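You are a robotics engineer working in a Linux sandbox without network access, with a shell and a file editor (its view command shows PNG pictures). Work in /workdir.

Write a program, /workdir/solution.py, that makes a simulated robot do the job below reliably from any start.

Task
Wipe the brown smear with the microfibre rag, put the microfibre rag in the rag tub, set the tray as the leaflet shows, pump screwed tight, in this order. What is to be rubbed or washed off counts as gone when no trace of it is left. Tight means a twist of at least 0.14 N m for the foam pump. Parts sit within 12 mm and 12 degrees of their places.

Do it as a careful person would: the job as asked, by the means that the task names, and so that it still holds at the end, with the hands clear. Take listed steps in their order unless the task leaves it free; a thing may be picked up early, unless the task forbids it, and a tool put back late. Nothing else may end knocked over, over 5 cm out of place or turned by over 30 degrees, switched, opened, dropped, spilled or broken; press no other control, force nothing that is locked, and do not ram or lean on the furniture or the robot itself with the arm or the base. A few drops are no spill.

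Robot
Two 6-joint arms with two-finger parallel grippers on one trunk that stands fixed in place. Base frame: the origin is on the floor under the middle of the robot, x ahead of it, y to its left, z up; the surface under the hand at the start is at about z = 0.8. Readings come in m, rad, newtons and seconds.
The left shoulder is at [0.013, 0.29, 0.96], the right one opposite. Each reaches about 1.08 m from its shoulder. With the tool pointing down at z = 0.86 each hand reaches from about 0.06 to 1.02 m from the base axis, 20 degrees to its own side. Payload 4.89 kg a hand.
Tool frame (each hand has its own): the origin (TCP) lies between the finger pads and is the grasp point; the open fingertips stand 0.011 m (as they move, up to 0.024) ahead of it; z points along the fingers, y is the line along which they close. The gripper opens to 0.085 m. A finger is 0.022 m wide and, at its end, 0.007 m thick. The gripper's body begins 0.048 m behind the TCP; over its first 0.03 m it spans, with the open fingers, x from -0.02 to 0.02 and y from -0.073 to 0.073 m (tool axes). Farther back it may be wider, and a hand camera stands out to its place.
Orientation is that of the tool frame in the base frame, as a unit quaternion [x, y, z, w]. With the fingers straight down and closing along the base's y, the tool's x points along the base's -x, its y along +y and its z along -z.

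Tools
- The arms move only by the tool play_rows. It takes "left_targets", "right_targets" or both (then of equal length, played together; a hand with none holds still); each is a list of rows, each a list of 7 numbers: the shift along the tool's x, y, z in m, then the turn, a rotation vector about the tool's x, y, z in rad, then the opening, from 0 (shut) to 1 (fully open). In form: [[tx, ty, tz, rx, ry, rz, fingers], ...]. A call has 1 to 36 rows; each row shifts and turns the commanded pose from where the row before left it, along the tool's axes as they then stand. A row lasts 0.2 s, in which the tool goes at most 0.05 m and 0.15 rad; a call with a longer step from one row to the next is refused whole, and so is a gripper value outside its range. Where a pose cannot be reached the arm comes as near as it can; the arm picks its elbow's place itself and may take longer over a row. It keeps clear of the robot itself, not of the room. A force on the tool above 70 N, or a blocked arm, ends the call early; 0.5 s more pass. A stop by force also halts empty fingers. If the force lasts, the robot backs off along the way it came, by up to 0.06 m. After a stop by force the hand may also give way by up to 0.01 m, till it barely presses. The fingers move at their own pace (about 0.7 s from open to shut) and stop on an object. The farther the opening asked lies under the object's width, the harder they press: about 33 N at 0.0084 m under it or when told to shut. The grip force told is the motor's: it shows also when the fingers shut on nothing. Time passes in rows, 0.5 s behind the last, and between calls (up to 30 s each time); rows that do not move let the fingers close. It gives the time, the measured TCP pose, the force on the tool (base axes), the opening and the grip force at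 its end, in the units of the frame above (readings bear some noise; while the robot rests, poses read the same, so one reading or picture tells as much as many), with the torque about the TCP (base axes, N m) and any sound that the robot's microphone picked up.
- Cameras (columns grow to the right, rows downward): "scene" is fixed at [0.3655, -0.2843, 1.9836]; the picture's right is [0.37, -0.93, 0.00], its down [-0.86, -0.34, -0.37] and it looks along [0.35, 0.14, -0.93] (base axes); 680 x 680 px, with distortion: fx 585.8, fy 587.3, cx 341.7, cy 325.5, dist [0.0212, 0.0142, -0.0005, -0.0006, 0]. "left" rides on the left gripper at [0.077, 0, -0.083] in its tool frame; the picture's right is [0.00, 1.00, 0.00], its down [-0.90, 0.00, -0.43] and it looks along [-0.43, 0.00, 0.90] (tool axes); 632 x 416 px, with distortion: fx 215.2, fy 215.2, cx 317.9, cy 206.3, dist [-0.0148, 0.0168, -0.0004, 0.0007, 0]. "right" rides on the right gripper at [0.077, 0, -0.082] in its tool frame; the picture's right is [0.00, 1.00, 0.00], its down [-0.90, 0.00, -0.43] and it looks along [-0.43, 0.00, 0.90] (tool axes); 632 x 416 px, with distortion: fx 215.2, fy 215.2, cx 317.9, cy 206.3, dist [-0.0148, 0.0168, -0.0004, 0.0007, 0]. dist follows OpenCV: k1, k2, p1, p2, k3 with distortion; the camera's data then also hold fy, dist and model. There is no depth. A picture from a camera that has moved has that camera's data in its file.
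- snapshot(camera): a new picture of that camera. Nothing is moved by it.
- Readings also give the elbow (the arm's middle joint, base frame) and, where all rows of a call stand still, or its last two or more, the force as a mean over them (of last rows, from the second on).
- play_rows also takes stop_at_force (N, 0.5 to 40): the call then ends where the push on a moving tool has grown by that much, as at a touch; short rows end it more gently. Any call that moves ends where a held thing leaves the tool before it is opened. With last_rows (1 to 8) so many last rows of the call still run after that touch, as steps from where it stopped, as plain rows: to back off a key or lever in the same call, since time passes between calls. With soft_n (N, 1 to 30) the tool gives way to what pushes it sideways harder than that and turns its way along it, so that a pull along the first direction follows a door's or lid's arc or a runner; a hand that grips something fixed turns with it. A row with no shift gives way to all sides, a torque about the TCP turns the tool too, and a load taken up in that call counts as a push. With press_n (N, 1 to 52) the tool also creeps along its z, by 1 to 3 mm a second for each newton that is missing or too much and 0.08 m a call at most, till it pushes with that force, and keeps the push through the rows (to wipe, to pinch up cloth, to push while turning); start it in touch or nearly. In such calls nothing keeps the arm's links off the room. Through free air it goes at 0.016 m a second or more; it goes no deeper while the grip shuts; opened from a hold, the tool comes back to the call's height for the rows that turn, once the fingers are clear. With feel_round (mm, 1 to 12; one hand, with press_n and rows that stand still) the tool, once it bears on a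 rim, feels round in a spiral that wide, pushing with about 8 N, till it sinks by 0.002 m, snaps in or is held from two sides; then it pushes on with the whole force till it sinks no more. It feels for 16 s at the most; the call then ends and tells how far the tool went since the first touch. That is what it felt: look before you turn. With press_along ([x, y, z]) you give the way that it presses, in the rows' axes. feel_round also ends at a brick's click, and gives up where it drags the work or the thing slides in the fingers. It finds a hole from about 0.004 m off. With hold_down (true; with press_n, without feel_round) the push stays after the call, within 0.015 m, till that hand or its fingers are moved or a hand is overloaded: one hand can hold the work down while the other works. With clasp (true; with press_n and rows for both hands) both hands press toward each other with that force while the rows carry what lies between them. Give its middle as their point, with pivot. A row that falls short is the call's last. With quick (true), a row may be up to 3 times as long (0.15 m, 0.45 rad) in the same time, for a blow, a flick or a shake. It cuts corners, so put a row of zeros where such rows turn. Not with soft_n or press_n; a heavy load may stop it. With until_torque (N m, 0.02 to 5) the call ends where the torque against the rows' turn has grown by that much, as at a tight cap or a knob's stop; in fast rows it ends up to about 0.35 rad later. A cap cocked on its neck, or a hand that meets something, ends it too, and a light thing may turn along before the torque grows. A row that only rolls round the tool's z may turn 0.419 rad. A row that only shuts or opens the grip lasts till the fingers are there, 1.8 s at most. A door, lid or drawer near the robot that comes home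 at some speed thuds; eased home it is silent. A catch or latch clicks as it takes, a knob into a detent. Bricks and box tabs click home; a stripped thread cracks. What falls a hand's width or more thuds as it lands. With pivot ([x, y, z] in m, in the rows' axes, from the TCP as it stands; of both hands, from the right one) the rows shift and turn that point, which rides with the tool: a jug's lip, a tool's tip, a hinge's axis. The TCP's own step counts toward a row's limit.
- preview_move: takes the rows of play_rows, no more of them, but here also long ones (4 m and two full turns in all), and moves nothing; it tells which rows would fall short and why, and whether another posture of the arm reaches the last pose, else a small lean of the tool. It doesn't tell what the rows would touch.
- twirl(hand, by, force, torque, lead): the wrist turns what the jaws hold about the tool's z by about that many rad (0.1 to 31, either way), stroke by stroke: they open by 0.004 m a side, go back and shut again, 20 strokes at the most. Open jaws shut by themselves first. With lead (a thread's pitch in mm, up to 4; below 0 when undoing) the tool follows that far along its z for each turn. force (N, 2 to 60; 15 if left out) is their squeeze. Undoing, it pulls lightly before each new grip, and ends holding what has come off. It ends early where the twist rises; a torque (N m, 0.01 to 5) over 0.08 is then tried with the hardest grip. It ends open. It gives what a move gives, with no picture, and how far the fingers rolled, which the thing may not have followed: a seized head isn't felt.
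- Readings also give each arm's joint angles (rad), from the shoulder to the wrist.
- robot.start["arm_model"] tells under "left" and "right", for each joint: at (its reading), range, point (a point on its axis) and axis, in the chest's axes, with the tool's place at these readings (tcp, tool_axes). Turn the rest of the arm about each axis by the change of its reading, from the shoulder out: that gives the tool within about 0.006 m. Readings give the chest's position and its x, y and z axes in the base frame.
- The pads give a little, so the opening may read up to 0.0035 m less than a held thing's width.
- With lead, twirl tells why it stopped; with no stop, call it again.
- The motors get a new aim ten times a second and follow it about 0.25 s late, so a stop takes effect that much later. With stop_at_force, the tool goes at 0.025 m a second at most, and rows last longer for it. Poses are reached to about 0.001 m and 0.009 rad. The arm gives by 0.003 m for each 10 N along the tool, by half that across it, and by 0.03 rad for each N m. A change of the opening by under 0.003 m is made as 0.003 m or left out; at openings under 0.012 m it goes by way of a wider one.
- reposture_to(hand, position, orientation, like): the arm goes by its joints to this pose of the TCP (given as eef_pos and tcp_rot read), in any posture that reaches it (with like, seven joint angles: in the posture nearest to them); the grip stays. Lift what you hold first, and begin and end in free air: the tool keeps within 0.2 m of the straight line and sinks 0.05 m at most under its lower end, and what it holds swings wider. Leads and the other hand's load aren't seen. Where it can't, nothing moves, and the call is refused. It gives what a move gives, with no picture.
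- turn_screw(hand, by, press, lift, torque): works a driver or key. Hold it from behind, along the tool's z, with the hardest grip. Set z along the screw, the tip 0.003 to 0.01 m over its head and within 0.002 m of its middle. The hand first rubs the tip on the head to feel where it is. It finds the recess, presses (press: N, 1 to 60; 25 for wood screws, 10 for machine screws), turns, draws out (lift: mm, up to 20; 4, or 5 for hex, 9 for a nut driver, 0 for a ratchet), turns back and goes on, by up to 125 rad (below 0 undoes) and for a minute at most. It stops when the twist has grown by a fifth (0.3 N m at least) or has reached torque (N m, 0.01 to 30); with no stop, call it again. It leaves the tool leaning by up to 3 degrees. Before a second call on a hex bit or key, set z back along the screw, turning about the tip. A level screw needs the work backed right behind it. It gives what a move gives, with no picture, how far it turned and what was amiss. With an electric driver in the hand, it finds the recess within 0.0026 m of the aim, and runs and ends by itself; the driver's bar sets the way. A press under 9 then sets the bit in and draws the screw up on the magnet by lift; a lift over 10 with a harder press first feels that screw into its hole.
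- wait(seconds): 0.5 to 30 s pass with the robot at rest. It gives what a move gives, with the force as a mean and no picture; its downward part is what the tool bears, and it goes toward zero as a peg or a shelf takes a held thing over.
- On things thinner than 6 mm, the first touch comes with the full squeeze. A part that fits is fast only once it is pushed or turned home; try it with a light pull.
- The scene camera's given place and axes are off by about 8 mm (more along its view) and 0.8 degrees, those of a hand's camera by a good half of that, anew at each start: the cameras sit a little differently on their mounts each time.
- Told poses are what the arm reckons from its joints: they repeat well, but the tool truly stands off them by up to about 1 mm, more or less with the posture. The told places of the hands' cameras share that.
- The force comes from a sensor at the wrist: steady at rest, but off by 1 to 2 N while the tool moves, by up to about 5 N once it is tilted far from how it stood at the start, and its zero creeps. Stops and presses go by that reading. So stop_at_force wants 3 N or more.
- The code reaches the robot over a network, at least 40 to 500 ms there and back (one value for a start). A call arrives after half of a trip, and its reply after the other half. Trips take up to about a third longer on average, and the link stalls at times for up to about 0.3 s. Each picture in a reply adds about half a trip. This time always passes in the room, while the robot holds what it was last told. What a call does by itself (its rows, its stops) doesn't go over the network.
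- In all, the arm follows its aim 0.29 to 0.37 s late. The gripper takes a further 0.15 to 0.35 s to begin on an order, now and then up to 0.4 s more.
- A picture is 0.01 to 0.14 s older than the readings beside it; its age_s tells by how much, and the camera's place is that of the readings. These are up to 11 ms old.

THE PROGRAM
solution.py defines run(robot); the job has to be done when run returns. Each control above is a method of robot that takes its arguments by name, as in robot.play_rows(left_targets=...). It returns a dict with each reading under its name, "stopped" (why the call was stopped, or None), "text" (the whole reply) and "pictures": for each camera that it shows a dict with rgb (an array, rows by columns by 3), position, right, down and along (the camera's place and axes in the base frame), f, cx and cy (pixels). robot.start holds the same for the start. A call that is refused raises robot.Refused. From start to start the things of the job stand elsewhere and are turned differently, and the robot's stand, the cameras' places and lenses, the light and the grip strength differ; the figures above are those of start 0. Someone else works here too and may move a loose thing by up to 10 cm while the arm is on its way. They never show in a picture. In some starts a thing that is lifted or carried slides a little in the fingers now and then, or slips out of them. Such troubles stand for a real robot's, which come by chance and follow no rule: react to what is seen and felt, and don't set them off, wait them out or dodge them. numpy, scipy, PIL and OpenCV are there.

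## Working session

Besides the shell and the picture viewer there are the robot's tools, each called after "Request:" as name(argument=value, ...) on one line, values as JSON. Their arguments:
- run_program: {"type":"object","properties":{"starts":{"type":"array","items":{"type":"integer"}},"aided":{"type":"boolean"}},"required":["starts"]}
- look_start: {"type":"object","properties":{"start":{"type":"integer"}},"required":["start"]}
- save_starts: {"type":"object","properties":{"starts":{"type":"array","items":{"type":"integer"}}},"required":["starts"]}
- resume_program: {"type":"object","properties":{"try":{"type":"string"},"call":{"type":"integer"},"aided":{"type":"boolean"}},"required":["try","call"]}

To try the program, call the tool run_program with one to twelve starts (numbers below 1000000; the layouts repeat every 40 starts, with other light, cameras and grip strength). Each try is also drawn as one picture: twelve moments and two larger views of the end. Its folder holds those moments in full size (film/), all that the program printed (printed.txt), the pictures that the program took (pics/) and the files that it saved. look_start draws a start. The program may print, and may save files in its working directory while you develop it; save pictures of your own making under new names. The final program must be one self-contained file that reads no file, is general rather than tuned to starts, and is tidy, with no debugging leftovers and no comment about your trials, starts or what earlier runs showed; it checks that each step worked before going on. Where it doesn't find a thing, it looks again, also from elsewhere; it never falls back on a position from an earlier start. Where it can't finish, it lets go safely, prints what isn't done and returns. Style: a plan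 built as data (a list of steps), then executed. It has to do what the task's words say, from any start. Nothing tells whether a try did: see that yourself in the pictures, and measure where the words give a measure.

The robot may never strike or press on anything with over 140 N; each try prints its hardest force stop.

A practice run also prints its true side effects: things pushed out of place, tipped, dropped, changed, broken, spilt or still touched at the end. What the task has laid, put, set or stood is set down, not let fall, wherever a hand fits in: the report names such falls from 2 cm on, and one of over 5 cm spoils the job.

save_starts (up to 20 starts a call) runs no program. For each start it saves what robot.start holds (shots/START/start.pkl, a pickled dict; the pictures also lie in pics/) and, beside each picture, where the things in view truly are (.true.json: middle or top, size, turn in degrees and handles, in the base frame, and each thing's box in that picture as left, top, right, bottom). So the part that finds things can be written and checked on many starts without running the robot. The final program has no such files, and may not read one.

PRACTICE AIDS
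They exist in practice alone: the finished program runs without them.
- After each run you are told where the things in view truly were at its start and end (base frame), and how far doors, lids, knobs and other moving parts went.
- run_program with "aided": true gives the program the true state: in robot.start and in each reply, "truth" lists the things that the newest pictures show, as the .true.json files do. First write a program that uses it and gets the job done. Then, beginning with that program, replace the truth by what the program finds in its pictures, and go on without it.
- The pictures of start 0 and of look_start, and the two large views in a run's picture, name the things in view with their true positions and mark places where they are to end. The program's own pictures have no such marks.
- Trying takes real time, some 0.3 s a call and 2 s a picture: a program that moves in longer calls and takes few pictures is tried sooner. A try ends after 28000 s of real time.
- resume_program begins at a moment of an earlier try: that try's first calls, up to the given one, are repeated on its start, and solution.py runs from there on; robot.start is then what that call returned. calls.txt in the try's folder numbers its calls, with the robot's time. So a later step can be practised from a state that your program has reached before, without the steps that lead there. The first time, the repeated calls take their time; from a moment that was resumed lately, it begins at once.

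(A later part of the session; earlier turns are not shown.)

```bash
cd /workdir; cat src/i_job.py
```

```text
# ------------------------------------------------------------------ the job

KINDS = {"tray": "tray", "leaflet": "leaflet", "tub": "tub", "stand": "stand", "bottle": "bottle",
         "block": "block", "dish": "dish", "soap": "soap", "pump": "pump",
         "orange miniature": "orange", "blue miniature": "blue", "pink miniature": "pink",
         "right glass": "glass", "left glass": "glass", "right cover": "cover", "left cover": "cover"}

# Each part's place: on what, where on it, and how deep within it.
SEATS = {
    "bottle": ("tray", shift(*BOTTLE_MARK, TRAY_FLOOR), 0.0),
    "pump": ("bottle", shift(z=0.021), 0.104),
    "dish": ("tray", shift(z=TRAY_FLOOR), 0.0),
    "soap": ("dish", shift(z=DISH_FLOOR), 0.012),
    "right glass": ("tray", shift(GLASS_MARK[0], -GLASS_MARK[1], TRAY_FLOOR), 0.0),
    "left glass": ("tray", shift(*GLASS_MARK, TRAY_FLOOR), 0.0),
    "right cover": ("right glass", shift(z=0.071), 0.014),
    "left cover": ("left glass", shift(z=0.071), 0.014),
    "block": ("tray", shift(*BLOCK_MARK, TRAY_FLOOR), 0.0),
    "orange miniature": ("block", shift(0, HOLE_PITCH, HOLE_FLOOR), 0.019),
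    "blue miniature": ("block", shift(0, 0, HOLE_FLOOR), 0.019),
    "pink miniature": ("block", shift(0, -HOLE_PITCH, HOLE_FLOOR), 0.019),
}
LOOSE_PARTS = [name for name in SEATS if name != "pump"]

# Views of the whole counter (hand, x, y, yaw, pitch), and of the tray (hand, yaw, pitch).
OVERVIEW = [("left", .45, .25, 0, .07), ("right", .48, -.45, 0, .07), ("right", .89, -.58, 0, .45),
            ("right", .85, -.25, -.17, .42), ("left", .87, .28, .09, .45), ("left", .83, .05, .17, .42)]
TRAY_VIEWS = [("left", 1.22, .15), ("left", -1.4, .32), ("right", -1.22, .15), ("right", 1.4, .32)]

RAG_PAINTS, RAG_OPENING, RAG_ROOM = ("rag", "purple", "leaf"), 0.06, 0.025
PINCH_HEIGHT, RAG_CARRIED = COUNTER + 0.03, COUNTER + 0.17
LANE, WIPING_PUSH = 0.025, 8.0
SCREWING_PUSH, TIGHT, ROLL_RANGE = 10.0, 0.25, 2.8
THREAD_PITCH, THREAD_TURN = 0.004, 3 * np.pi


def raised(points, height):
    points = np.asarray(points)
    return np.concatenate([points, np.full(points.shape[:-1] + (1,), height)], -1)


class Job(Worker):
    """The steps of the job. Each can be tried again after a setback, and ends only when seen to be done."""

    def __init__(self, robot):
        super().__init__(robot, KINDS)
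        self.rag, self.screwed = None, 0.0
        self.dragged = {"tray": np.zeros(3), "tub": np.zeros(3)}

    def survey(self):
        """Calibrate the cameras on the tray, and find the counter's edges, the things, the smear and the rag."""
        scene, tray, views = self.scene, self.scene["tray"], []

        def gaze(hand, tool):
            if len(views) > 1:
                self.make_way_for(hand)
            self.travel(hand, tool)
            views.append(self.arms.view(hand))

        for hand, x, y, yaw, pitch in OVERVIEW:
            self.arms.opening[hand] = FULL_OPENING
            gaze(hand, gazing((x, y, COUNTER), yaw, pitch, 0.43))
        scene.measure_counter(views)
        scene.locate(tray, views)
        if tray.pose is None:
            raise Setback("the tray is not to be seen")
        scene.locate(scene["leaflet"], views)
        for hand, yaw, pitch in TRAY_VIEWS:
            leans = np.linspace(0, 0.6, 7)
            tools = pose(tray.middle) @ spin("y", -leans) @ gazing((0, 0, 0), yaw, pitch, 0.32)
            gaze(hand, tools[np.argmin(2 * leans + strain(hand, tools))])
        close = views[len(OVERVIEW):]
        tray.move_to(calibrate(views, marks_aligned(close, tray.pose)))
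        scene.measure_counter(views[:len(OVERVIEW)])
        for thing in list(scene.things.values())[1:]:
            scene.locate(thing, views)
        scene.locate_smear(views)
        self.rag = scene.patch_of(close, RAG_PAINTS, COUNTER + 0.012, but=[tray])
        if not len(scene.smear) or not len(self.rag):
            raise Setback("the smear or the rag is not to be seen")
        views.clear()
        for thing in scene.things.values():
            if thing.lost:
                self.find(thing)

    def gap_to_smear(self, thing, poses):
        """How near a thing in these poses comes to the smear, seen from above."""
        points = apply(inverse(poses), raised(self.scene.smear[::3], COUNTER + 0.01))
        gaps = np.min([part.distance(points.reshape(-1, 3)) for part in thing.model.solids], axis=0)
        return gaps.reshape(points.shape[:-1]).min(-1)

    def in_the_way(self, things, room):
        return [thing for thing in things if thing.pose is not None and self.gap_to_smear(thing, thing.pose) < room]

    def clear_smear(self):
        """Move aside what stands on the smear, or so near that the rag would sweep it along."""
        scene = self.scene
        parts = [scene[name] for name in SEATS]
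        for _ in range(12):
            if loose := self.in_the_way(parts, RAG_SWEEP):
                thing = max(loose, key=lambda thing: thing.model.height)
                self.bring(thing, self.aside(thing, 2))
                continue
            scene.locate_smear([self.inspect(raised(scene.smear.mean(0), COUNTER))])
            if covering := self.in_the_way([scene[name] for name in self.dragged], 0.012):
                self.dragged[covering[0].name] += self.drag(covering[0], self.way_off_smear(covering[0]))
            elif not self.in_the_way(parts, RAG_SWEEP):
                return
        raise Setback("the smear cannot be got clear")

    def way_off_smear(self, thing):
        """The short pull that takes the tray or the tub farthest from the smear without meeting anything."""
        ways = 0.04 * SPOKES[::5 if thing.name == "tray" else 45] @ thing.pose[:3, :3].T
        moved = pose(ways) @ thing.pose
        shells = apply(moved, thing.model.corners)
        free = self.scene.gaps(shells, 0.0, [thing])[:, 1:].min(-1) > 0.005
        return ways[np.argmax(free + self.gap_to_smear(thing, moved))]

    def see_rag(self, view):
        self.rag = self.scene.patch_of([view], RAG_PAINTS, COUNTER + 0.015, but=[self.scene["tray"], self.scene["tub"]])
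        return len(self.rag) > 300

    def find_rag(self):
        last_seen = [raised(self.rag.mean(0), COUNTER)] if len(self.rag) else []
        for spot in last_seen + [self.scene["tray"].middle] + SWEEP[::-1]:
            if self.see_rag(self.inspect(spot, distance=0.38)):
                return
        raise Setback("the rag is nowhere to be seen")

    def plan_pinch(self):
        """The hand, and the tool's pose, for pinching the rag across its middle and taking it to the tub."""
        middle = self.rag.mean(0)
        along = heading(np.linalg.svd(self.rag - middle, full_matrices=False)[2][0])
        inner = self.rag[np.argsort(norm(self.rag - middle))[[0, 20, 50, 90, 140, 200]]]
        options = []
        for hand in HANDS:
            onward = self.planner.stance(hand, [raised(self.scene["tub"].middle[:2], PINCH_HEIGHT + 0.02)], 0.03)[0]
            for point in raised(inner, PINCH_HEIGHT):
                cost, turn = self.planner.stance(hand, [point], RAG_OPENING, along + ENDS)
                options.append((cost + onward + 20 * norm(point[:2] - middle), hand, pose(point) @ turn))
        cost, hand, tool = min(options, key=lambda option: option[0])
        if np.isinf(cost):
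            raise Setback("the rag is out of reach")
        return hand, tool

    def take_rag(self):
        """Pinch the rag up from wherever it lies."""
        for _ in range(5):
            if self.has_rag:
                return
            if len(self.rag) <= 300:
                self.find_rag()
            hand, tool = self.plan_pinch()
            middle = self.rag.mean(0)
            self.make_way_for(hand)
            self.arms.opening[hand] = RAG_OPENING
            self.travel(hand, shift(z=0.15) @ tool)
            if not self.see_rag(self.look(hand)) or norm(self.rag.mean(0) - middle) > 0.02:
                continue
            self.go(hand, shift(z=0.025) @ tool, pace=0.025)
            self.go(hand, shift(z=-0.025) @ tool, pace=0.004, stop_at_force=TOUCH)
            self.arms.set_fingers(hand, 0.0, rows=9, press_n=5, press_along=(-tool[2, :3]).tolist())
            self.hand, self.has_rag, self.rag = hand, True, self.rag[:1]
            self.go(hand, shift(z=RAG_CARRIED - PINCH_HEIGHT) @ tool, pace=0.025)
        raise Setback("the rag could not be taken")

    def lanes(self, stain):
        """The ends of strokes that cover a stain and keep clear of the things round it."""
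        grid = GRID.reshape(-1, 2)
        grid = grid[norm(grid - stain.mean(0)) < 0.2]
        grid = grid[cdist(grid, stain[::3]).min(1) < 0.02]
        grid = grid[self.scene.gaps(raised(grid, COUNTER + 0.015)[:, None], 0.0)[:, 1:].min(-1) > RAG_ROOM]
        low, high = stain[:, 0].min(), stain[:, 0].max()
        count = int((high - low) / LANE) + 1
        lanes = [grid[np.abs(grid[:, 0] - low - (k + 0.5) / count * (high - low)) < GRID_STEP] for k in range(count)]
        return [lane[[lane[:, 1].argmin(), lane[:, 1].argmax()]] for lane in lanes if len(lane)]

    def rub(self, stain):
        """Press the rag on the counter and go to and fro over a stain, lane by lane and back again."""
        hand, lanes = self.hand, self.lanes(stain)
        if not lanes:
            raise Setback("the rag cannot be brought to what is left of the smear")
        points = np.vstack([stain.mean(0), *(lane[[0, 1, 0]] for lane in lanes + lanes[::-1]), stain.mean(0)])
        cost, turn = self.planner.stance(hand, raised(np.concatenate(lanes), PINCH_HEIGHT), 0.01)
        if np.isinf(cost):
            raise Setback("the smear is out of reach")
        start = pose(raised(points[0], PINCH_HEIGHT)) @ turn
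        self.make_way_for(hand)
        self.travel(hand, shift(z=RAG_CARRIED - PINCH_HEIGHT) @ start)
        self.go(hand, shift(z=0.025) @ start, pace=0.025)
        self.go(hand, shift(z=-0.02) @ start, pace=0.004, stop_at_force=TOUCH)
        strokes = pose(raised(points[1:], self.arms.tool(hand)[2, 3])) @ turn
        stopped = self.go(hand, *strokes, pace=0.02, press_n=WIPING_PUSH, press_along=(-turn[2, :3]).tolist())
        self.go(hand, shift(z=RAG_CARRIED - PINCH_HEIGHT) @ self.arms.tool(hand), pace=0.025)
        if stopped:
            raise Setback(f"the wiping was cut short: {stopped}")

    def hold_over(self, thing):
        """Bring the rag over the middle of the tub or the tray, along its length. Gives the pose for letting go."""
        point = raised(thing.middle[:2], PINCH_HEIGHT + 0.02)
        yaws = heading(thing.pose[:3, 0]) + np.add.outer(ENDS, [-0.3, 0, 0.3]).ravel()
        cost, turn = self.planner.stance(self.hand, [point], 0.05, yaws)
        if np.isinf(cost):
            raise NoWay(f"{thing} is out of reach")
        self.make_way_for(self.hand)
        self.travel(self.hand, pose(raised(point[:2], RAG_CARRIED + 0.01)) @ turn)
        return pose(point) @ turn

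    def traces_left(self):
        """Hold the rag aside, on its own hand's side if that will do, and look for traces with the other hand."""
        scene = self.scene
        for thing in sorted((scene["tub"], scene["tray"]), key=lambda thing: -SIDE[self.hand] * thing.middle[1]):
            with suppress(NoWay):
                self.hold_over(thing)
                return scene.traces(self.inspect(raised(scene.smear.mean(0), COUNTER), pitch=0.3))
        raise Setback("the smear's place cannot be seen")

    def wipe_smear(self):
        """Rub till no trace is to be seen."""
        stain = self.scene.smear
        for _ in range(2):
            self.take_rag()
            self.rub(stain)
            stain = self.traces_left()
            if not len(stain):
                self.scene.smear = stain
                return
        raise Setback("traces of the smear are left")

    def stow_rag(self):
        """Lower the rag into the tub and see that it lies within the rim."""
        tub = self.scene["tub"]
        for _ in range(4):
            self.take_rag()
            tool, aimed = self.hold_over(tub), tub.middle
            if not self.scene.track(tub, self.look(self.hand)):
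                self.find(tub)
            if norm(tub.middle - aimed) > 0.01:
                continue
            self.go(self.hand, shift(z=0.03) @ tool, pace=0.015)
            self.go(self.hand, tool, pace=0.005, stop_at_force=TOUCH)
            self.has_rag = False
            self.arms.set_fingers(self.hand, 0.05)
            self.go(self.hand, shift(z=0.12) @ tool, pace=0.015)
            view = self.inspect(tub.middle, pitch=0.0)
            if self.scene.track(tub, view) and self.see_rag(view):
                offsets = np.abs(apply(inverse(tub.pose), raised(self.rag, COUNTER)))[:, :2]
                if np.mean((offsets < tub.model.corners.max(0)[:2]).all(1)) > 0.9:
                    return
        raise Setback("the rag does not lie in the tub")

    def put_back(self, name):
        """Draw the tray or the tub back if it had to make way for the wiping."""
        for _ in range(3):
            if norm(self.dragged[name]) < 0.02:
                return
            self.dragged[name] += self.drag(self.scene[name], -self.dragged[name])
        raise Setback(f"the {name} is not back in its place")

    def goal_of(self, name):
        support, place, sink = SEATS[name]
        places = place @ spin("z", ANY_SIDE) if name == "pump" else self.scene[name].model.alike(place)
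        return Goal(places, self.scene[support], sink)

    def seat(self, name, goal=None):
        """Bring a part to its place, after what it rests on."""
        thing, goal = self.scene[name], goal or self.goal_of(name)
        if goal.support.name in SEATS and name != "pump":
            self.seat(goal.support.name)
        self.bring(thing, goal)
        if thing.model.symmetry == 2 and (inverse(goal.poses[0]) @ thing.pose)[0, 0] < 0:
            thing.pose = thing.pose @ spin("z", np.pi)

    def stand_bottle(self):
        """Stand the bottle on its mark or, if the hands could not screw the pump on there, at the tray's front."""
        tray, places = self.scene["tray"], shift([BOTTLE_MARK[0], -0.094], 0, TRAY_FLOOR)
        on_mark, at_front = (self.planner.steadying(tray.pose @ place)[0] for place in places)
        self.seat("bottle", Goal(places[1:] if on_mark > at_front + 2.5 else places[:1], tray))

    def insert_pump(self):
        """Take a close look at how the pump lies, and at its stand if that is near, and put it in the bottle."""
        pump, stand = self.scene["pump"], self.scene["stand"]
        self.stand_bottle()
        self.screwed, views = 0.0, self.find(pump)
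        if norm(stand.middle - pump.middle) < 0.13:
            self.scene.locate(stand, views, within=0.11)
        self.seat("pump")

    def screw_pump(self):
        """One hand steadies the bottle; the other turns the collar, stroke by stroke, till it is tight."""
        bottle, pump = self.scene["bottle"], self.scene["pump"]
        if bottle.lost:
            self.find(bottle)
        if not self.goal_of("pump").met_by(pump) or not bottle.upright:
            self.insert_pump()
        cost, hand, tool = self.planner.steadying(bottle.pose)
        if np.isinf(cost):
            raise Setback("the two hands cannot get at the bottle")
        driver, aimed = other(hand), bottle.pose
        self.travel(driver, PARKED[driver])
        self.arms.opening[hand] = opening = self.planner.opening(hand, tool, 0.054)
        self.travel(hand, tool @ shift(z=-STAND_OFF))
        if not self.scene.track(bottle, self.look(hand)) or norm((bottle.pose - aimed)[:3, 3]) > 0.008:
            raise Setback("the bottle is not where it was")
        self.close_on(hand, bottle, pose((bottle.pose - aimed)[:3, 3]) @ tool, 0.054, STEADYING.squeeze)
        try:
            self.tighten(driver)
        finally:
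            self.withdraw(hand, opening)
            self.travel(hand, PARKED[hand])

    def collar_grip(self, hand, sense):
        """The grip on the collar, clear of the nozzle, that leaves most room to turn; and that room."""
        bottle, pump = self.scene["bottle"], self.scene["pump"]
        foot = raised((bottle.pose + 2 * pump.pose)[:2, 3] / 3, pump.pose[2, 3])
        tools = pose(foot) @ spin("z", heading(pump.pose[:3, 0]) + ENDS) @ COLLAR_GRIP
        rooms = ROLL_RANGE - sense * Posture(hand, tools).roll
        best = np.argmax(rooms * (rooms < 2 * ROLL_RANGE))
        return tools[best], rooms[best]

    def stroke(self, hand, angle, screwing):
        """Grip the collar, turn it by up to an angle and let go. Gives the turn made and the twist at its end.

        When `screwing`, the hand follows the thread and stops at a good twist. Else it holds the pump clear of it.
        """
        arms, pump = self.arms, self.scene["pump"]
        tool, room = self.collar_grip(hand, np.sign(angle))
        self.travel(hand, tool @ shift(z=-STAND_OFF))
        self.close_on(hand, pump, tool, COLLAR_WIDTH, GRASPS["pump"].squeeze)
        start, idle = arms.tool(hand), arms.torque(hand)[2]
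        angle = np.clip(angle, -room, room)
        angles = np.r_[0, 0, 0, np.linspace(0, angle, int(abs(angle) / ROW_TURN) + 2)]
        if screwing:
            stopped = arms.follow(hand, spin("z", angles) @ shift(z=angles * THREAD_PITCH / (2 * np.pi)),
                                  press_n=SCREWING_PUSH, until_torque=TIGHT)
            for _ in range(12 * bool(stopped)):
                arms.follow(hand, spin("z", np.array([0, 0.02, 0.02, 0.02])))
                if arms.torque(hand)[2] - idle > TIGHT:
                    break
        else:
            lifts = np.r_[0, np.full(len(angles) - 2, -0.007), 0]
            arms.follow(hand, shift(z=lifts) @ spin("z", np.r_[angles[1:], angle]))
        twist = arms.torque(hand)[2] - idle
        turned = Posture(hand, arms.tool(hand)).roll - Posture(hand, start).roll
        pump.move_to(arms.tool(hand) @ inverse(start) @ pump.pose)
        self.withdraw(hand, COLLAR_OPENING)
        return turned, twist

    def aim_nozzle(self, hand):
        """Turn the loose pump so that the thread will leave its nozzle at the front."""
        bottle, pump = self.scene["bottle"], self.scene["pump"]
        for _ in range(4):
            self.travel(hand, self.collar_grip(hand, 1)[0] @ shift(z=-STAND_OFF))
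            pump.votes = 0.1 * pump.votes
            if not self.scene.track(pump, self.look(hand)):
                raise Setback("the pump is not in the bottle")
            amiss = wrap(heading(pump.pose[:3, 0]) - heading(bottle.pose[:3, 0]) - THREAD_TURN)
            if self.screwed or abs(amiss) < 0.045:
                return
            self.stroke(hand, amiss, screwing=False)

    def tighten(self, hand):
        """Screw the pump home. If it binds early, undo it and begin again."""
        self.arms.opening[hand] = COLLAR_OPENING
        self.aim_nozzle(hand)
        for _ in range(10):
            turned, twist = self.stroke(hand, THREAD_TURN, screwing=True)
            self.screwed += turned
            if twist > TIGHT and self.screwed > THREAD_TURN - 1.0:
                print(f"the pump is tight after {self.screwed:.1f} rad, under a twist of {twist:.2f} N m")
                return
            if twist > TIGHT:
                while self.screwed > 0.1:
                    self.screwed += min(self.stroke(hand, -self.screwed, screwing=True)[0], -0.1)
                self.screwed = 0.0
                raise Setback("the pump has bound before it was home")
        raise Setback("the pump does not get tight")

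    def check_tray(self):
        """Look at the finished tray from two sides, and mend what is amiss."""
        for side in (np.pi - 0.9, np.pi + 0.9):
            view = self.inspect(self.scene["tray"].middle, side, 0.45, 0.33)
            for name in ("tray", *SEATS):
                if self.scene.agreement(self.scene[name], view)[1] > 0.4:
                    self.scene.track(self.scene[name], view)
        for name in LOOSE_PARTS:
            self.seat(name)

    def let_go(self):
        """Set down whatever is held, on the free counter or else where it was taken from."""
        if self.held:
            try:
                self.put(self.aside(self.held, 4))
            except Setback:
                if self.held:
                    self.put(Goal(self.origin[None]))

    def park(self):
        self.let_go()
        if self.has_rag:
            self.stow_rag()
        for hand in sorted(HANDS, key=lambda hand: self.arms.tool(hand)[2, 3]):
            self.travel(hand, PARKED[hand])


Step = namedtuple("Step", "purpose action arguments", defaults=[()])
PLAN = [
    Step("find the things", Job.survey),
    Step("clear the smear", Job.clear_smear),
    Step("wipe the smear", Job.wipe_smear),
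    Step("put the rag in the tub", Job.stow_rag),
    Step("leave the tub in its place", Job.put_back, ("tub",)),
    Step("leave the tray in its place", Job.put_back, ("tray",)),
    Step("stand the bottle on the tray", Job.stand_bottle),
    Step("put the pump in the bottle", Job.insert_pump),
    Step("screw the pump tight", Job.screw_pump),
    *(Step(f"put the {name} in its place", Job.seat, (name,)) for name in LOOSE_PARTS),
    Step("check the tray", Job.check_tray),
    Step("clear the hands", Job.park),
]
TRIES = 4


def carry_out(job, step):
    """Try a step till it is done. Says whether it is."""
    for _ in range(TRIES):
        try:
            job.let_go()
            step.action(job, *step.arguments)
            print(f"done: {step.purpose}")
            return True
        except (Setback, job.arms.robot.Refused, ValueError, LookupError, cv2.error) as setback:
            print(f"setback ({step.purpose}): {setback}")
    return False


def run(robot):
    job, undone = Job(robot), []
    for step in PLAN:
        if (PLAN[0] in undone and step is not PLAN[-1]) or not carry_out(job, step):
            undone.append(step)
    for step in undone:
        print(f"NOT DONE: {step.purpose}")
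```

```bash
cd /workdir; cat src/e_arms.py src/a_geometry.py
```

```text
# ------------------------------------------------------------------ arms

SIDE = {"left": 1.0, "right": -1.0}
UPPER_ARM, FOREARM, WRIST_ASIDE, WRIST_AHEAD, HAND_LENGTH = 0.425, 0.392, 0.134, 0.1, 0.2421
FULL_OPENING, ROLL_LIMIT = 0.085, 3.0
ROW_SHIFT, ROW_TURN, MOST_ROWS = 0.045, 0.14, 36
DOWN = spin("y", np.pi)

# Balls that fill the hand: x, y, z, radius, and the share of a fingertip's place that they add.
FINGER_BALLS = np.array(
    [(x, .004, z, .0045, 1) for x in (-.0068, 0, .0068) for z in (-.0042, -.012, -.02)]
    + [(x * side, y, z, r, share) for side in (-1, 1) for x, y, z, r, share in (
        (.004, .008, -.03, .008, 1), (.004, .016, -.048, .014, 1), (.012, .01, -.058, .009, .5),
        (.004, .041, -.061, .014, .5))]
    + [(0, .027, -.069, .022, 0), (0, .053, -.069, .022, 0)])
BODY_BALLS = np.array([(0, 0, -.069, .022), (.082, 0, -.094, .027), (.05, 0, -.11, .022),
                       (-.047, 0, -.092, .02), (-.047, 0, -.108, .02),
                       (0, 0, -.1, .043), (0, 0, -.145, .043), (0, 0, -.19, .043), (0, 0, -HAND_LENGTH, .058)])
ARM_RADII = np.repeat([0.062, 0.055, 0.055, 0.05], [4, 7, 2, 1])
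BALL_RADII = np.concatenate([FINGER_BALLS[:, 3], FINGER_BALLS[:, 3], BODY_BALLS[:, 3], ARM_RADII])
IN_OWN_PICTURE = slice(2 * len(FINGER_BALLS) + 1)


def other(hand):
    return HANDS[1 - HANDS.index(hand)]


def fingertip(width):
    """How far ahead of the TCP the fingers end at this opening."""
    return np.sqrt(0.0575 ** 2 - (width / 2 - 0.0057) ** 2) - 0.033


def hand_balls(width):
    """The centres of the hand's balls in the tool's frame."""
    tip = np.stack(np.broadcast_arrays(0.0, width / 2, fingertip(width)), -1)
    finger = FINGER_BALLS[:, :3] + FINGER_BALLS[:, 4:] * tip[..., None, :]
    body = np.broadcast_to(BODY_BALLS[:, :3], finger.shape[:-2] + (len(BODY_BALLS), 3))
    return np.concatenate([finger, finger * [1, -1, 1], body], -2)


class Posture:
    """How an arm stands, elbow up, for each of a batch of tool poses.

    `ease` is below 0 where the arm cannot take the pose, and 1 where it is far from all limits.
    """

    def __init__(self, hand, tools):
        self.side, self.tools = SIDE[hand], tools
        self.shoulder = np.array([0.06, 0.42 * self.side, 0.96])
        self.wrist = tools[..., :3, 3] - HAND_LENGTH * tools[..., :3, 2]
        flat = norm((self.wrist - self.shoulder)[..., :2]).clip(0.15)
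        pan = heading(self.wrist - self.shoulder) + self.side * np.arcsin(WRIST_ASIDE / flat)
        self.ahead = np.stack([np.cos(pan), np.sin(pan), 0 * pan], -1)
        self.aside = np.cross(UP, self.ahead)
        sideways = np.einsum("...i,...ij->...j", self.aside, tools[..., :3, :3])
        self.pitch = np.arctan2(-np.sum(self.ahead * tools[..., :3, 2], -1), -tools[..., 2, 2])
        self.roll = np.arctan2(sideways[..., 0], sideways[..., 1])
        self.out = np.sqrt(flat ** 2 - WRIST_ASIDE ** 2) - WRIST_AHEAD * np.cos(self.pitch)
        self.rise = self.wrist[..., 2] - self.shoulder[2] + WRIST_AHEAD * np.sin(self.pitch)
        self.span = np.hypot(self.out, self.rise)
        self.ease = np.minimum.reduce([
            (0.811 - self.span) / 0.03, (self.span - 0.165) / 0.03, (flat - 0.25) / 0.05,
            (ROLL_LIMIT - np.abs(self.roll)) / 0.3, (1.4 - np.abs(self.pitch + 0.1)) / 0.2,
            (0.95 - np.abs(sideways[..., 2])) / 0.1,
            (0.8 + 0.22 * np.sin(self.side * self.roll + 1.0) ** 2 - self.side * sideways[..., 2]) / 0.06,
            (1.4 - np.abs(pan)) / 0.2, (self.wrist[..., 0] - 0.22) / 0.05]).clip(max=1)

    def balls(self, width):
        """The centres of the balls that fill the hand and the arm."""
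        cosine = (self.span ** 2 + UPPER_ARM ** 2 - FOREARM ** 2) / (2 * UPPER_ARM * self.span)
        slope = (np.arctan2(self.rise, self.out) + np.arccos(cosine.clip(-1, 1)))[..., None]
        elbow = self.shoulder + UPPER_ARM * (np.cos(slope) * self.ahead + np.sin(slope) * UP)
        end = self.shoulder + self.out[..., None] * self.ahead + self.rise[..., None] * UP
        inward = -self.side * WRIST_ASIDE * self.aside
        arm = ([self.shoulder + inward + (elbow - self.shoulder) * k / 4 for k in range(1, 5)]
               + [elbow + (end - elbow) * k / 6 for k in range(7)]
               + [end + inward / 2, end + inward, (end + inward + self.wrist) / 2])
        return np.concatenate([apply(self.tools, hand_balls(width)), np.stack(arm, -2)], -2)


def paced(way, pace=ROW_SHIFT):
    """Poses along a way, one row apart, from its first to its last."""
    cost = np.r_[0, np.cumsum(np.maximum(norm(np.diff(way[:, :3, 3], axis=0)) / pace,
                                         norm(turn_of(inverse(way[:-1]) @ way[1:])) / ROW_TURN) + 1e-6)]
    places = np.interp(np.linspace(0, cost[-1], int(cost[-1]) + 2), cost, np.arange(len(way)))
    legs = places.astype(int).clip(max=len(way) - 2)
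    return np.array([between(way[k], way[k + 1], [place - k])[0] for k, place in zip(legs, places)])


class Arms:
    """The robot's controls, in terms of poses, with its latest readings."""

    def __init__(self, robot):
        self.robot, self.readings = robot, dict(robot.start)
        self.opening = {hand: min(self.width(hand), FULL_OPENING) for hand in HANDS}
        self.cameras = {}

    def tool(self, hand):
        return pose(self.readings[hand + "_eef_pos"], Rotation.from_quat(self.readings[hand + "_tcp_rot"]).as_rotvec())

    def width(self, hand):
        return self.readings[hand + "_width"]

    def grips(self, hand):
        """Whether something keeps the fingers from the opening that they were asked for."""
        return self.width(hand) > self.opening[hand] + 0.0015

    def torque(self, hand):
        return np.array(self.readings[hand + "_ft_torque"])

    def balls(self, hand):
        return Posture(hand, self.tool(hand)).balls(np.clip(self.width(hand), 0, FULL_OPENING))

    def follow(self, hand, poses, **options):
        """Play the rows that lead from each pose to the next. Gives why they were stopped, or None."""
        steps = inverse(poses[:-1]) @ poses[1:]
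        rows = np.c_[steps[:, :3, 3], turn_of(steps), np.full(len(steps), self.opening[hand] / FULL_OPENING)]
        for k in range(0, len(rows), MOST_ROWS):
            self.readings.update(self.robot.play_rows(**{hand + "_targets": rows[k:k + MOST_ROWS].tolist()}, **options))
            if self.readings["stopped"]:
                return self.readings["stopped"]
        return None

    def go(self, hand, *targets, pace=ROW_SHIFT, **options):
        """Move in straight lines through the target poses."""
        ends = [self.tool(hand), *targets]
        legs = [paced(np.array(pair), pace)[1:] for pair in zip(ends, targets)]
        return self.follow(hand, np.concatenate([ends[:1], *legs]), **options)

    def set_fingers(self, hand, width, rows=1, **options):
        self.opening[hand] = float(np.clip(width, 0.0, FULL_OPENING))
        return self.follow(hand, np.array([np.eye(4)] * (rows + 1)), **options)

    def view(self, hand):
        """Take a picture, in which what the robot hides counts as unseen."""
        self.readings.update(self.robot.snapshot(camera=hand))
        picture, tool = self.readings["pictures"][hand], self.tool(hand)
        if hand not in self.cameras:
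            self.cameras[hand] = Camera(picture, tool)
        return View(self.cameras[hand], picture, tool, np.vstack([
            np.c_[self.balls(hand), BALL_RADII][IN_OWN_PICTURE],
            np.c_[self.balls(other(hand)), BALL_RADII + 0.005]]))
"""Wipe the smear, put the rag in its tub and set the guest tray as the leaflet shows.

Every thing is known by a model made of convex parts. The hand cameras find the models by
colour and fix them by their outlines; grasps and paths are sampled and checked against the
same models. Poses are 4x4 matrices in the base frame, often in batches.
"""
from collections import namedtuple
from contextlib import suppress
from itertools import product

import cv2
import numpy as np
from scipy.spatial import ConvexHull
from scipy.spatial.distance import cdist
from scipy.spatial.transform import Rotation

HANDS = ("left", "right")
COUNTER = 0.8
UP = np.array([0.0, 0.0, 1.0])
RANDOM = np.random.default_rng(1)


# ------------------------------------------------------------------ geometry

def pose(at=(0.0, 0.0, 0.0), turn=(0.0, 0.0, 0.0)):
    """Poses from positions and rotation vectors."""
    at, turn = np.broadcast_arrays(np.asarray(at, float), np.asarray(turn, float))
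    out = np.zeros(at.shape[:-1] + (4, 4))
    matrices = Rotation.from_rotvec(turn.reshape(-1, 3).copy()).as_matrix()
    out[..., :3, :3] = matrices.reshape(at.shape + (3,))
    out[..., :3, 3] = at
    out[..., 3, 3] = 1.0
    return out


def shift(x=0.0, y=0.0, z=0.0):
    return pose(np.stack(np.broadcast_arrays(x, y, z), -1))


def spin(axis, angle):
    """Poses that turn by `angle` about the axis "x", "y" or "z"."""
    return pose(turn=np.multiply.outer(angle, np.eye(3)["xyz".index(axis)]))


def inverse(poses):
    return np.linalg.inv(poses)


def apply(poses, points):
    return points @ np.swapaxes(poses[..., :3, :3], -1, -2) + poses[..., None, :3, 3]


def norm(vectors):
    return np.sqrt(np.sum(np.square(vectors), axis=-1))


def turn_of(poses):
    return Rotation.from_matrix(poses[..., :3, :3]).as_rotvec()


def heading(vector):
    return np.arctan2(vector[..., 1], vector[..., 0])


def wrap(angle, period=2 * np.pi):
    return (angle + period / 2) % period - period / 2


def lean(poses):
    """The angle between the poses' z and the vertical."""
    return np.arccos(np.clip(poses[..., 2, 2], -1.0, 1.0))


def nudged(start, steps, about):
    """`start` shifted by steps[:3] and turned by steps[3:] about one of its own points."""
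    steps = np.asarray(steps, float)
    centre = start[..., :3, :3] @ about + start[..., :3, 3]
    return pose(centre + steps[..., :3], steps[..., 3:]) @ pose(-centre) @ start


def between(start, end, shares):
    """Poses on the straight way from one pose to another."""
    shares = np.asarray(shares, float)[:, None]
    return nudged(start, shares * np.r_[end[:3, 3] - start[:3, 3], turn_of(end @ inverse(start))],
                  np.zeros(3))


def directions(count):
    """Unit vectors spread evenly over the sphere."""
    k = np.arange(count) + 0.5
    z = 1 - 2 * k / count
    flat = np.sqrt(1 - z * z)
    return np.stack([flat * np.cos(2.399963 * k), flat * np.sin(2.399963 * k), z], -1)
```

```bash
cd /workdir; cat src/d_fitting.py
```

```text
# ------------------------------------------------------------------ finding models in pictures

WELL_BACKED, UNBACKED = 0.5, 0.32


def silhouette(view, part, where):
    """The part's corners that lie on its outline in the picture, in their order, and their pixels."""
    pixels = view.project(apply(where, part.corners)).clip(-4000, 4000)
    order = cv2.convexHull(pixels.astype(np.float32), returnPoints=False)[:, 0]
    return part.corners[order], pixels[order]


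def covered(view, placed, grow=1):
    """The pixels that the given (part, pose) pairs take up, unless they lie behind the camera."""
    mask = np.zeros(view.camera.shape, np.uint8)
    for part, where in placed:
        if np.any((apply(where, part.corners) - view.eye) @ view.pose[:3, 2] > 0):
            cv2.fillConvexPoly(mask, silhouette(view, part, where)[1].round().astype(np.int32), 1)
    return cv2.dilate(mask, np.ones((2 * grow + 1,) * 2, np.uint8)) > 0


class Evidence:
    """How far each pixel of a view speaks for each of a model's coats, and against the bare ground.

    Pixels that are `masked` tell nothing, but water the rest down by the share `doubt`.
    """

    def __init__(self, view, model, masked=False, doubt=0.0):
        self.view, self.model = view, model
        self.seen = ~(view.unseen | masked)
        heeded = self.seen + doubt * (masked & ~view.unseen)
        layers = []
        for coat in model.coats:
            own = view.chance(coat)
            ground = view.chance([paint for paint in GROUND if paint not in coat] or GROUND[:1])
            layers.append((own - ground - 0.25 * (1 - own - ground)) * self.seen)
        layers += [heeded, view.chance([model.key]) * self.seen, self.seen]
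        self.percents = np.pad([(100 * layer).astype(np.int8) for layer in layers], ((0, 0), (1, 1), (1, 1)))

    def read(self, layers, rows, columns):
        """The evidence of a coat, or else whether a pixel is heeded (-3), key-coloured (-2) or seen (-1)."""
        return self.percents[layers, rows, columns] / 100

    def look_up(self, poses, points, normals):
        """For points of the model: how squarely they face the camera, and their rows and columns."""
        camera = self.view.camera
        relative = inverse(self.view.pose) @ poses
        local = apply(relative, points)
        facing = -np.sum(normals @ np.swapaxes(relative[:, :3, :3], 1, 2) * local, -1) / norm(local)
        pixels = local[..., :2] / np.maximum(local[..., 2:], 1e-3) * camera.focal + camera.centre + 1.5
        return (facing, pixels[..., 1].clip(0, camera.shape[0] + 1).astype(int),
                pixels[..., 0].clip(0, camera.shape[1] + 1).astype(int))

    def sums(self, poses):
        """Per pose and coat, with the halo last: the summed evidence, the seen weight, the whole weight."""
        model = self.model
        facing, rows, columns = self.look_up(poses, model.points, model.normals)
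        weight, groups = facing.clip(0), np.eye(len(model.coats))[model.coat_of]
        body = [(weight * value) @ groups for value in (
            self.read(model.coat_of, rows, columns), self.read(-3, rows, columns), 1.0)]
        facing, rows, columns = self.look_up(poses, model.halo, model.halo_normals)
        weight = (1 - np.abs(facing) / 0.35).clip(0)
        halo = [(weight * value).sum(1) for value in (self.read(-2, rows, columns), self.read(-1, rows, columns), 1.0)]
        return np.stack([np.c_[b, h] for b, h in zip(body, halo)])


def scores(evidence, poses):
    """How well each pose agrees with the views (-1 to 1), and how many whole views of it there are."""
    sums = [entry.sums(poses) for entry in evidence]
    sight = sum(entry[1, :, :-1].sum(1) / entry[2, :, :-1].sum(1) for entry in sums)
    value, seen, whole = sum(sums)
    means = value / (seen + 0.25 * whole / len(evidence) + 1e-6) * 1.25 ** (1 / np.maximum(sight, 1))[:, None]
    weights = np.sqrt(whole[:, :-1] + 1.0)
    return np.sum(means[:, :-1] * weights, 1) / weights.sum(1) - means[:, -1], sight


def proposals(evidence, rests, level, count=250):
    """Poses that put some key-coloured point of the model on a pixel of that colour."""
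    model, view = evidence.model, evidence.view
    strength = blurred(view.chance([model.key]) * evidence.seen, 1.0)
    strength = (strength > 0.35) * strength / np.sqrt(cv2.blur(strength, (31, 31)) + 0.01)
    if not strength.any():
        return np.zeros((0, 4, 4))
    total = np.cumsum(strength.ravel(), dtype=float)
    pixels = view.camera.pixels.reshape(-1, 2)[np.searchsorted(total, RANDOM.random(count) * total[-1])]
    keyed = np.array([model.key in coat for coat in model.coats])[model.coat_of]
    poses = spin("z", RANDOM.uniform(-np.pi, np.pi, count)) @ rests[RANDOM.integers(len(rests), size=count)]
    points = apply(poses, RANDOM.choice(model.points[keyed], count)[:, None])[:, 0]
    return pose(view.on_level(pixels, level + points[:, 2]) - points) @ poses


def freedom(shifts, turns, axes=np.eye(3)):
    """The motions (columns: shift and turn) that are a given size along and about each of the axes."""
    return np.kron(np.eye(2), axes) * np.r_[np.ones(3) * shifts, np.ones(3) * turns]


def climb(evidence, poses, motions, allowed=None, rounds=6):
    """The best pose that ever smaller random motions lead to from the given ones."""
    def rate(tried):
        return scores(evidence, tried)[0] - (0 if allowed is None else 2 * ~allowed(tried))

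    values = rate(poses)
    for k in range(rounds):
        keep = np.argsort(-values)[:max(3, 24 >> k)]
        steps = 0.7 ** k * RANDOM.normal(size=(240 // len(keep), len(keep), 6)) @ motions.T
        steps[0] = 0
        tried = nudged(poses[keep], steps, evidence[0].model.centre)
        values = rate(tried.reshape(-1, 4, 4)).reshape(steps.shape[:2])
        poses, values = tried[values.argmax(0), np.arange(len(keep))], values.max(0)
    return poses[values.argmax()]


ROUND = np.linspace(0, 2 * np.pi, 180, endpoint=False)
SPOKES = np.c_[np.cos(ROUND), np.sin(ROUND), 0 * ROUND]
APART = np.abs(wrap(ROUND - ROUND[:, None]))


def label_votes(evidence, where):
    """For each angle round a labelled thing, how well a view agrees with its label being centred there."""
    radius, low, high, span = evidence.model.label
    points = radius * SPOKES + np.linspace(low + 0.004, high - 0.004, 9)[:, None, None] * UP
    facing, rows, columns = evidence.look_up(where[None], points.reshape(-1, 3), np.tile(SPOKES, (9, 1)))
    paper = np.pad(evidence.view.chance(LABEL_PAINTS) * evidence.seen, 1)[rows, columns]
    votes = ((facing - 0.3).clip(0) * (paper - evidence.read(-2, rows, columns))).reshape(9, -1).mean(0)
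    return ((np.radians(span) - APART) / ROUND[1] + 0.5).clip(0, 1) @ votes


def nozzle_votes(evidence, where):
    """For each angle round the pump, how well a view agrees with its nozzle pointing there."""
    points = (np.linspace(0.021, 0.032, 5)[:, None, None] * SPOKES + NOZZLE_HEIGHT * UP).reshape(-1, 3)
    _, rows, columns = evidence.look_up(where[None], points, points)
    key, seen = evidence.read(slice(-2, None), rows, columns)
    eye = apply(inverse(where), evidence.view.eye[None])[0]
    hidden = np.any([part.screens(eye, points, 10.0 if "mint" in part.paints else 1.0, 0.002)
                     for part in evidence.model.solids[:-1]], axis=0)
    sunken = apply(where, points)[:, 2] < COUNTER + 0.001
    votes = (~hidden * (key - 0.35 * seen) - 2 * sunken).reshape(5, -1).mean(0) - 0.1 * (SPOKES @ where[2, :3]).clip(0)
    return (APART < NOZZLE_SPAN) @ votes


def front_of(votes):
    """The angle that the votes speak for, and the doubt in it."""
    belief = np.exp((votes - votes.max()) / 0.25)
    mean = belief @ np.exp(1j * ROUND) / belief.sum()
    offsets = wrap(ROUND - np.angle(mean))
    return ROUND[np.argmax(belief * (2 - np.abs(offsets).clip(max=1)))], np.sqrt(belief @ offsets ** 2 / belief.sum())


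def outline(view, model, where):
    """Per part, points along its visible outline and their outward normals in the picture."""
    eye = apply(inverse(where), view.eye[None])[0]
    for part in model.parts:
        towards = eye - part.middle[:3, 3]
        if part.role == "bulk" or (part.flat and towards @ part.middle[:3, 2] < 0.25 * norm(towards)):
            continue
        corners, pixels = silhouette(view, part, where)
        if len(corners) < 3:
            continue
        sides = np.roll(pixels, -1, 0) - pixels
        ends = np.r_[0, np.cumsum(norm(sides))]
        along = np.linspace(0, ends[-1], int(np.clip(ends[-1] / 2.5, 6, 150)), endpoint=False)
        k = np.searchsorted(ends, along, side="right") - 1
        share = ((along - ends[k]) / norm(sides)[k])[:, None]
        points = corners[k] * (1 - share) + np.roll(corners, -1, 0)[k] * share
        keep = np.ones(len(points), bool)
        for other in model.solids:
            if other is not part and not part.flat:
                keep &= ~other.screens(eye, points, 10.0 if other.paints[0] == part.paints[0] else 1.0)
        if keep.any():
            yield part, points[keep], (sides[k] @ [[0, -1], [1, 0]] / norm(sides)[k, None])[keep]


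def edge_gaps(view, model, where, reach, seen):
    """Match a model's outline to the edges within `reach` pixels of it.

    Gives the outline's seen points, the pixels that each moves outward per metre along the
    base axes, the pixels by which it should, the trust in that, and the edge's contrast over the grain.
    """
    offsets = np.arange(-reach - 2, reach + 2.1, 0.5)
    found = [(np.zeros((0, 3)), np.zeros((0, 3)), np.zeros(0), np.zeros(0), np.zeros(0))]
    for part, points, normals in outline(view, model, where):
        points = apply(where, points)
        grid = view.project(points)[:, None] + offsets[:, None] * normals[:, None]

        def profile(image):
            return sum(sampled(image, grid + k * normals[:, None, ::-1] * [1, -1]) for k in (-1, 0, 1)) / 3

        colour = profile(view.colour)
        if part.role == "line":
            light = colour.mean(-1) * (1 if part.paints == ("gold",) else -1)
            sharpness = 2 * light[:, 4:-4] - light[:, :-8] - light[:, 8:]
            merit = (light[:, 4:-4] - np.maximum(light[:, :-8], light[:, 8:])) / 0.12
        else:
            sharpness = norm(colour[:, 6:-2] - colour[:, 2:-6])
            own = profile(view.chance(part.paints))
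            merit = (0.25 + 0.75 * (own[:, :-8] - own[:, 8:])).clip(0) * np.sqrt(sharpness / 0.15)
        rows = np.arange(len(points))[:, None]
        k = np.argmax(merit * (1 - 0.3 * np.abs(offsets[4:-4]) / reach), 1)[:, None]
        trust = merit[rows, k][:, 0].clip(0, 1) ** 2
        near = (k + np.arange(-2, 3)).clip(1, merit.shape[1] - 2)
        k = near[rows, sharpness[rows, near].argmax(1)[:, None]]
        before, peak, after = sharpness[rows, k + np.arange(-1, 2)].T
        bend = np.minimum(before - 2 * peak + after, -1e-6)
        gaps = offsets[4:-4][k[:, 0]] + (0.25 * (before - after) / bend).clip(-0.3, 0.3)
        keep = sampled(seen.view(np.uint8), grid[rows, k + [0, 4, 8]]).min(1) > 0
        local = (points - view.eye) @ view.pose[:3, :3]
        across = normals * view.camera.focal / local[:, 2:]
        pulls = np.c_[across, -np.sum(across * local[:, :2], 1) / local[:, 2]] @ view.pose[:3, :3].T
        found.append([column[keep] for column in (points, pulls, gaps, trust, peak - 1.5 * view.grain)])
    return [np.concatenate(column) for column in zip(*found)]


def balance(edges, reach, about):
    """The normal equations for a shift and a turn about a point that would close the gaps."""
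    points, pulls, gaps, trust, _ = edges
    rows = np.c_[pulls, np.cross(points - about, pulls)]
    weights = trust / (1 + (gaps / (0.3 * reach)) ** 2) ** 2 / 3.0
    return rows.T @ (weights[:, None] * rows), rows.T @ (weights * gaps)


def fitted(evidence, start, motions, reaches=(5, 3, 2, 2)):
    """The pose within about `motions` of `start` whose outline lies on the pictures' edges."""
    where, moved, model = start, np.zeros(6), evidence[0].model
    for reach in reaches:
        edges = zip(*(edge_gaps(entry.view, model, where, reach, entry.seen) for entry in evidence))
        stiffness, force = balance(map(np.concatenate, edges), reach, model.middle(where))
        step = np.linalg.solve(motions.T @ stiffness @ motions + np.eye(6), motions.T @ force - moved)
        moved += step
        where = nudged(where, motions @ step, model.centre)
    return where


def backing(evidence, where):
    """The share of the model's seen outline that lies on edges of the pictures, more or less as its colours agree."""
    edges = zip(*(edge_gaps(entry.view, entry.model, where, 4, entry.seen) for entry in evidence))
    _, _, gaps, _, contrast = map(np.concatenate, edges)
    share = np.sum((1.8 - np.abs(gaps)).clip(0, 1) * (contrast / 0.05).clip(0, 1)) / (len(gaps) + 5)
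    return share + 0.25 * scores(evidence, where[None])[0][0]


def best_fit(evidence, starts, motions, reaches, favour=0.0):
    """The best backed of the fits from several poses, and its backing. The first pose may be favoured."""
    fits = []
    for start in starts:
        where = fitted(evidence, start, motions, reaches)
        fits.append((where, backing(evidence, where)))
        if fits[-1][1] + favour > 0.85:
            break
    return max(fits, key=lambda fit: fit[1] + favour * (fit is fits[0]))


def propped(evidence, flat, backed, reaches):
    """A thing's pose and backing when it is let lean on something, if that fits clearly better than lying flat."""
    model = evidence[0].model
    tilts = RANDOM.normal(size=(40, 6)) @ freedom([0.004, 0.004, 0], [0.2, 0.2, 0.05]).T
    levels = model.lowest(flat) + 0.025 * RANDOM.random(len(tilts)) ** 4
    starts = model.grounded(nudged(flat, tilts, model.centre), levels)
    where, better = best_fit(evidence, starts, freedom(0.004, 0.1), reaches)
    return (where, better) if better > max(backed + 0.15, WELL_BACKED) else (flat, backed)


def marks_aligned(views, tray):
    """The tray's pose turned to where its printed marks show best."""
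    turned = tray @ spin("z", np.radians(np.arange(-30, 31, 3)) - heading(tray[:3, 0]))
    return max(turned, key=lambda where: sum(
        edge_gaps(view, MODELS["tray"], where, 2, ~view.unseen)[3].sum() for view in views))


def calibrate(views, tray):
    """Correct the cameras' mounts by their views of the tray and of their own open finger pads."""
    cameras = list(dict.fromkeys(view.camera for view in views))
    slack = np.concatenate([[.02, .02, 1e-4, 1e-4, 1e-4, .2]] + [np.repeat([.006, .008], 3)] * len(cameras)
                           + [np.repeat([5e-4, 1.2e-3], 3)] * len(views))
    state = np.zeros(len(slack))
    tools, start = [view.tool for view in views], tray
    for reach in (14, 9, 6, 4, 3, 2, 2, 2):
        stiffness, force = np.diag(slack ** -2.0), -state / slack ** 2
        for k, view in enumerate(views):
            mount = 6 + 6 * cameras.index(view.camera) + np.arange(6)
            stray = 6 + 6 * len(cameras) + 6 * k + np.arange(6)
            for model, where, unseen in ((MODELS["tray"], tray, view.unseen),
                                         (OPEN_PADS, view.tool, view.camera.blind)):
                motion = np.zeros((6, len(slack)))
                motion[:, mount] = -np.kron(np.eye(2), view.pose[:3, :3])
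                if where is tray:
                    motion[:, stray] = -np.eye(6)
                    motion[:, :6] = np.eye(6)
                    motion[:3, 5] = np.cross(UP, view.eye - tray[:3, 3])
                matrix, vector = balance(edge_gaps(view, model, where, reach, ~unseen), reach, view.eye)
                stiffness += motion.T @ matrix @ motion
                force += motion.T @ vector
        state += np.linalg.solve(stiffness, force)
        steps = state.reshape(-1, 6)
        tray = nudged(start, steps[0], np.zeros(3))
        for camera, step in zip(cameras, steps[1:]):
            camera.mount = camera.told_mount @ pose(step[:3], step[3:])
        for view, tool, step in zip(views, tools, steps[1 + len(cameras):]):
            view.tool = nudged(tool, step, view.camera.mount[:3, 3])
            view.mask_robot()
    return tray
```

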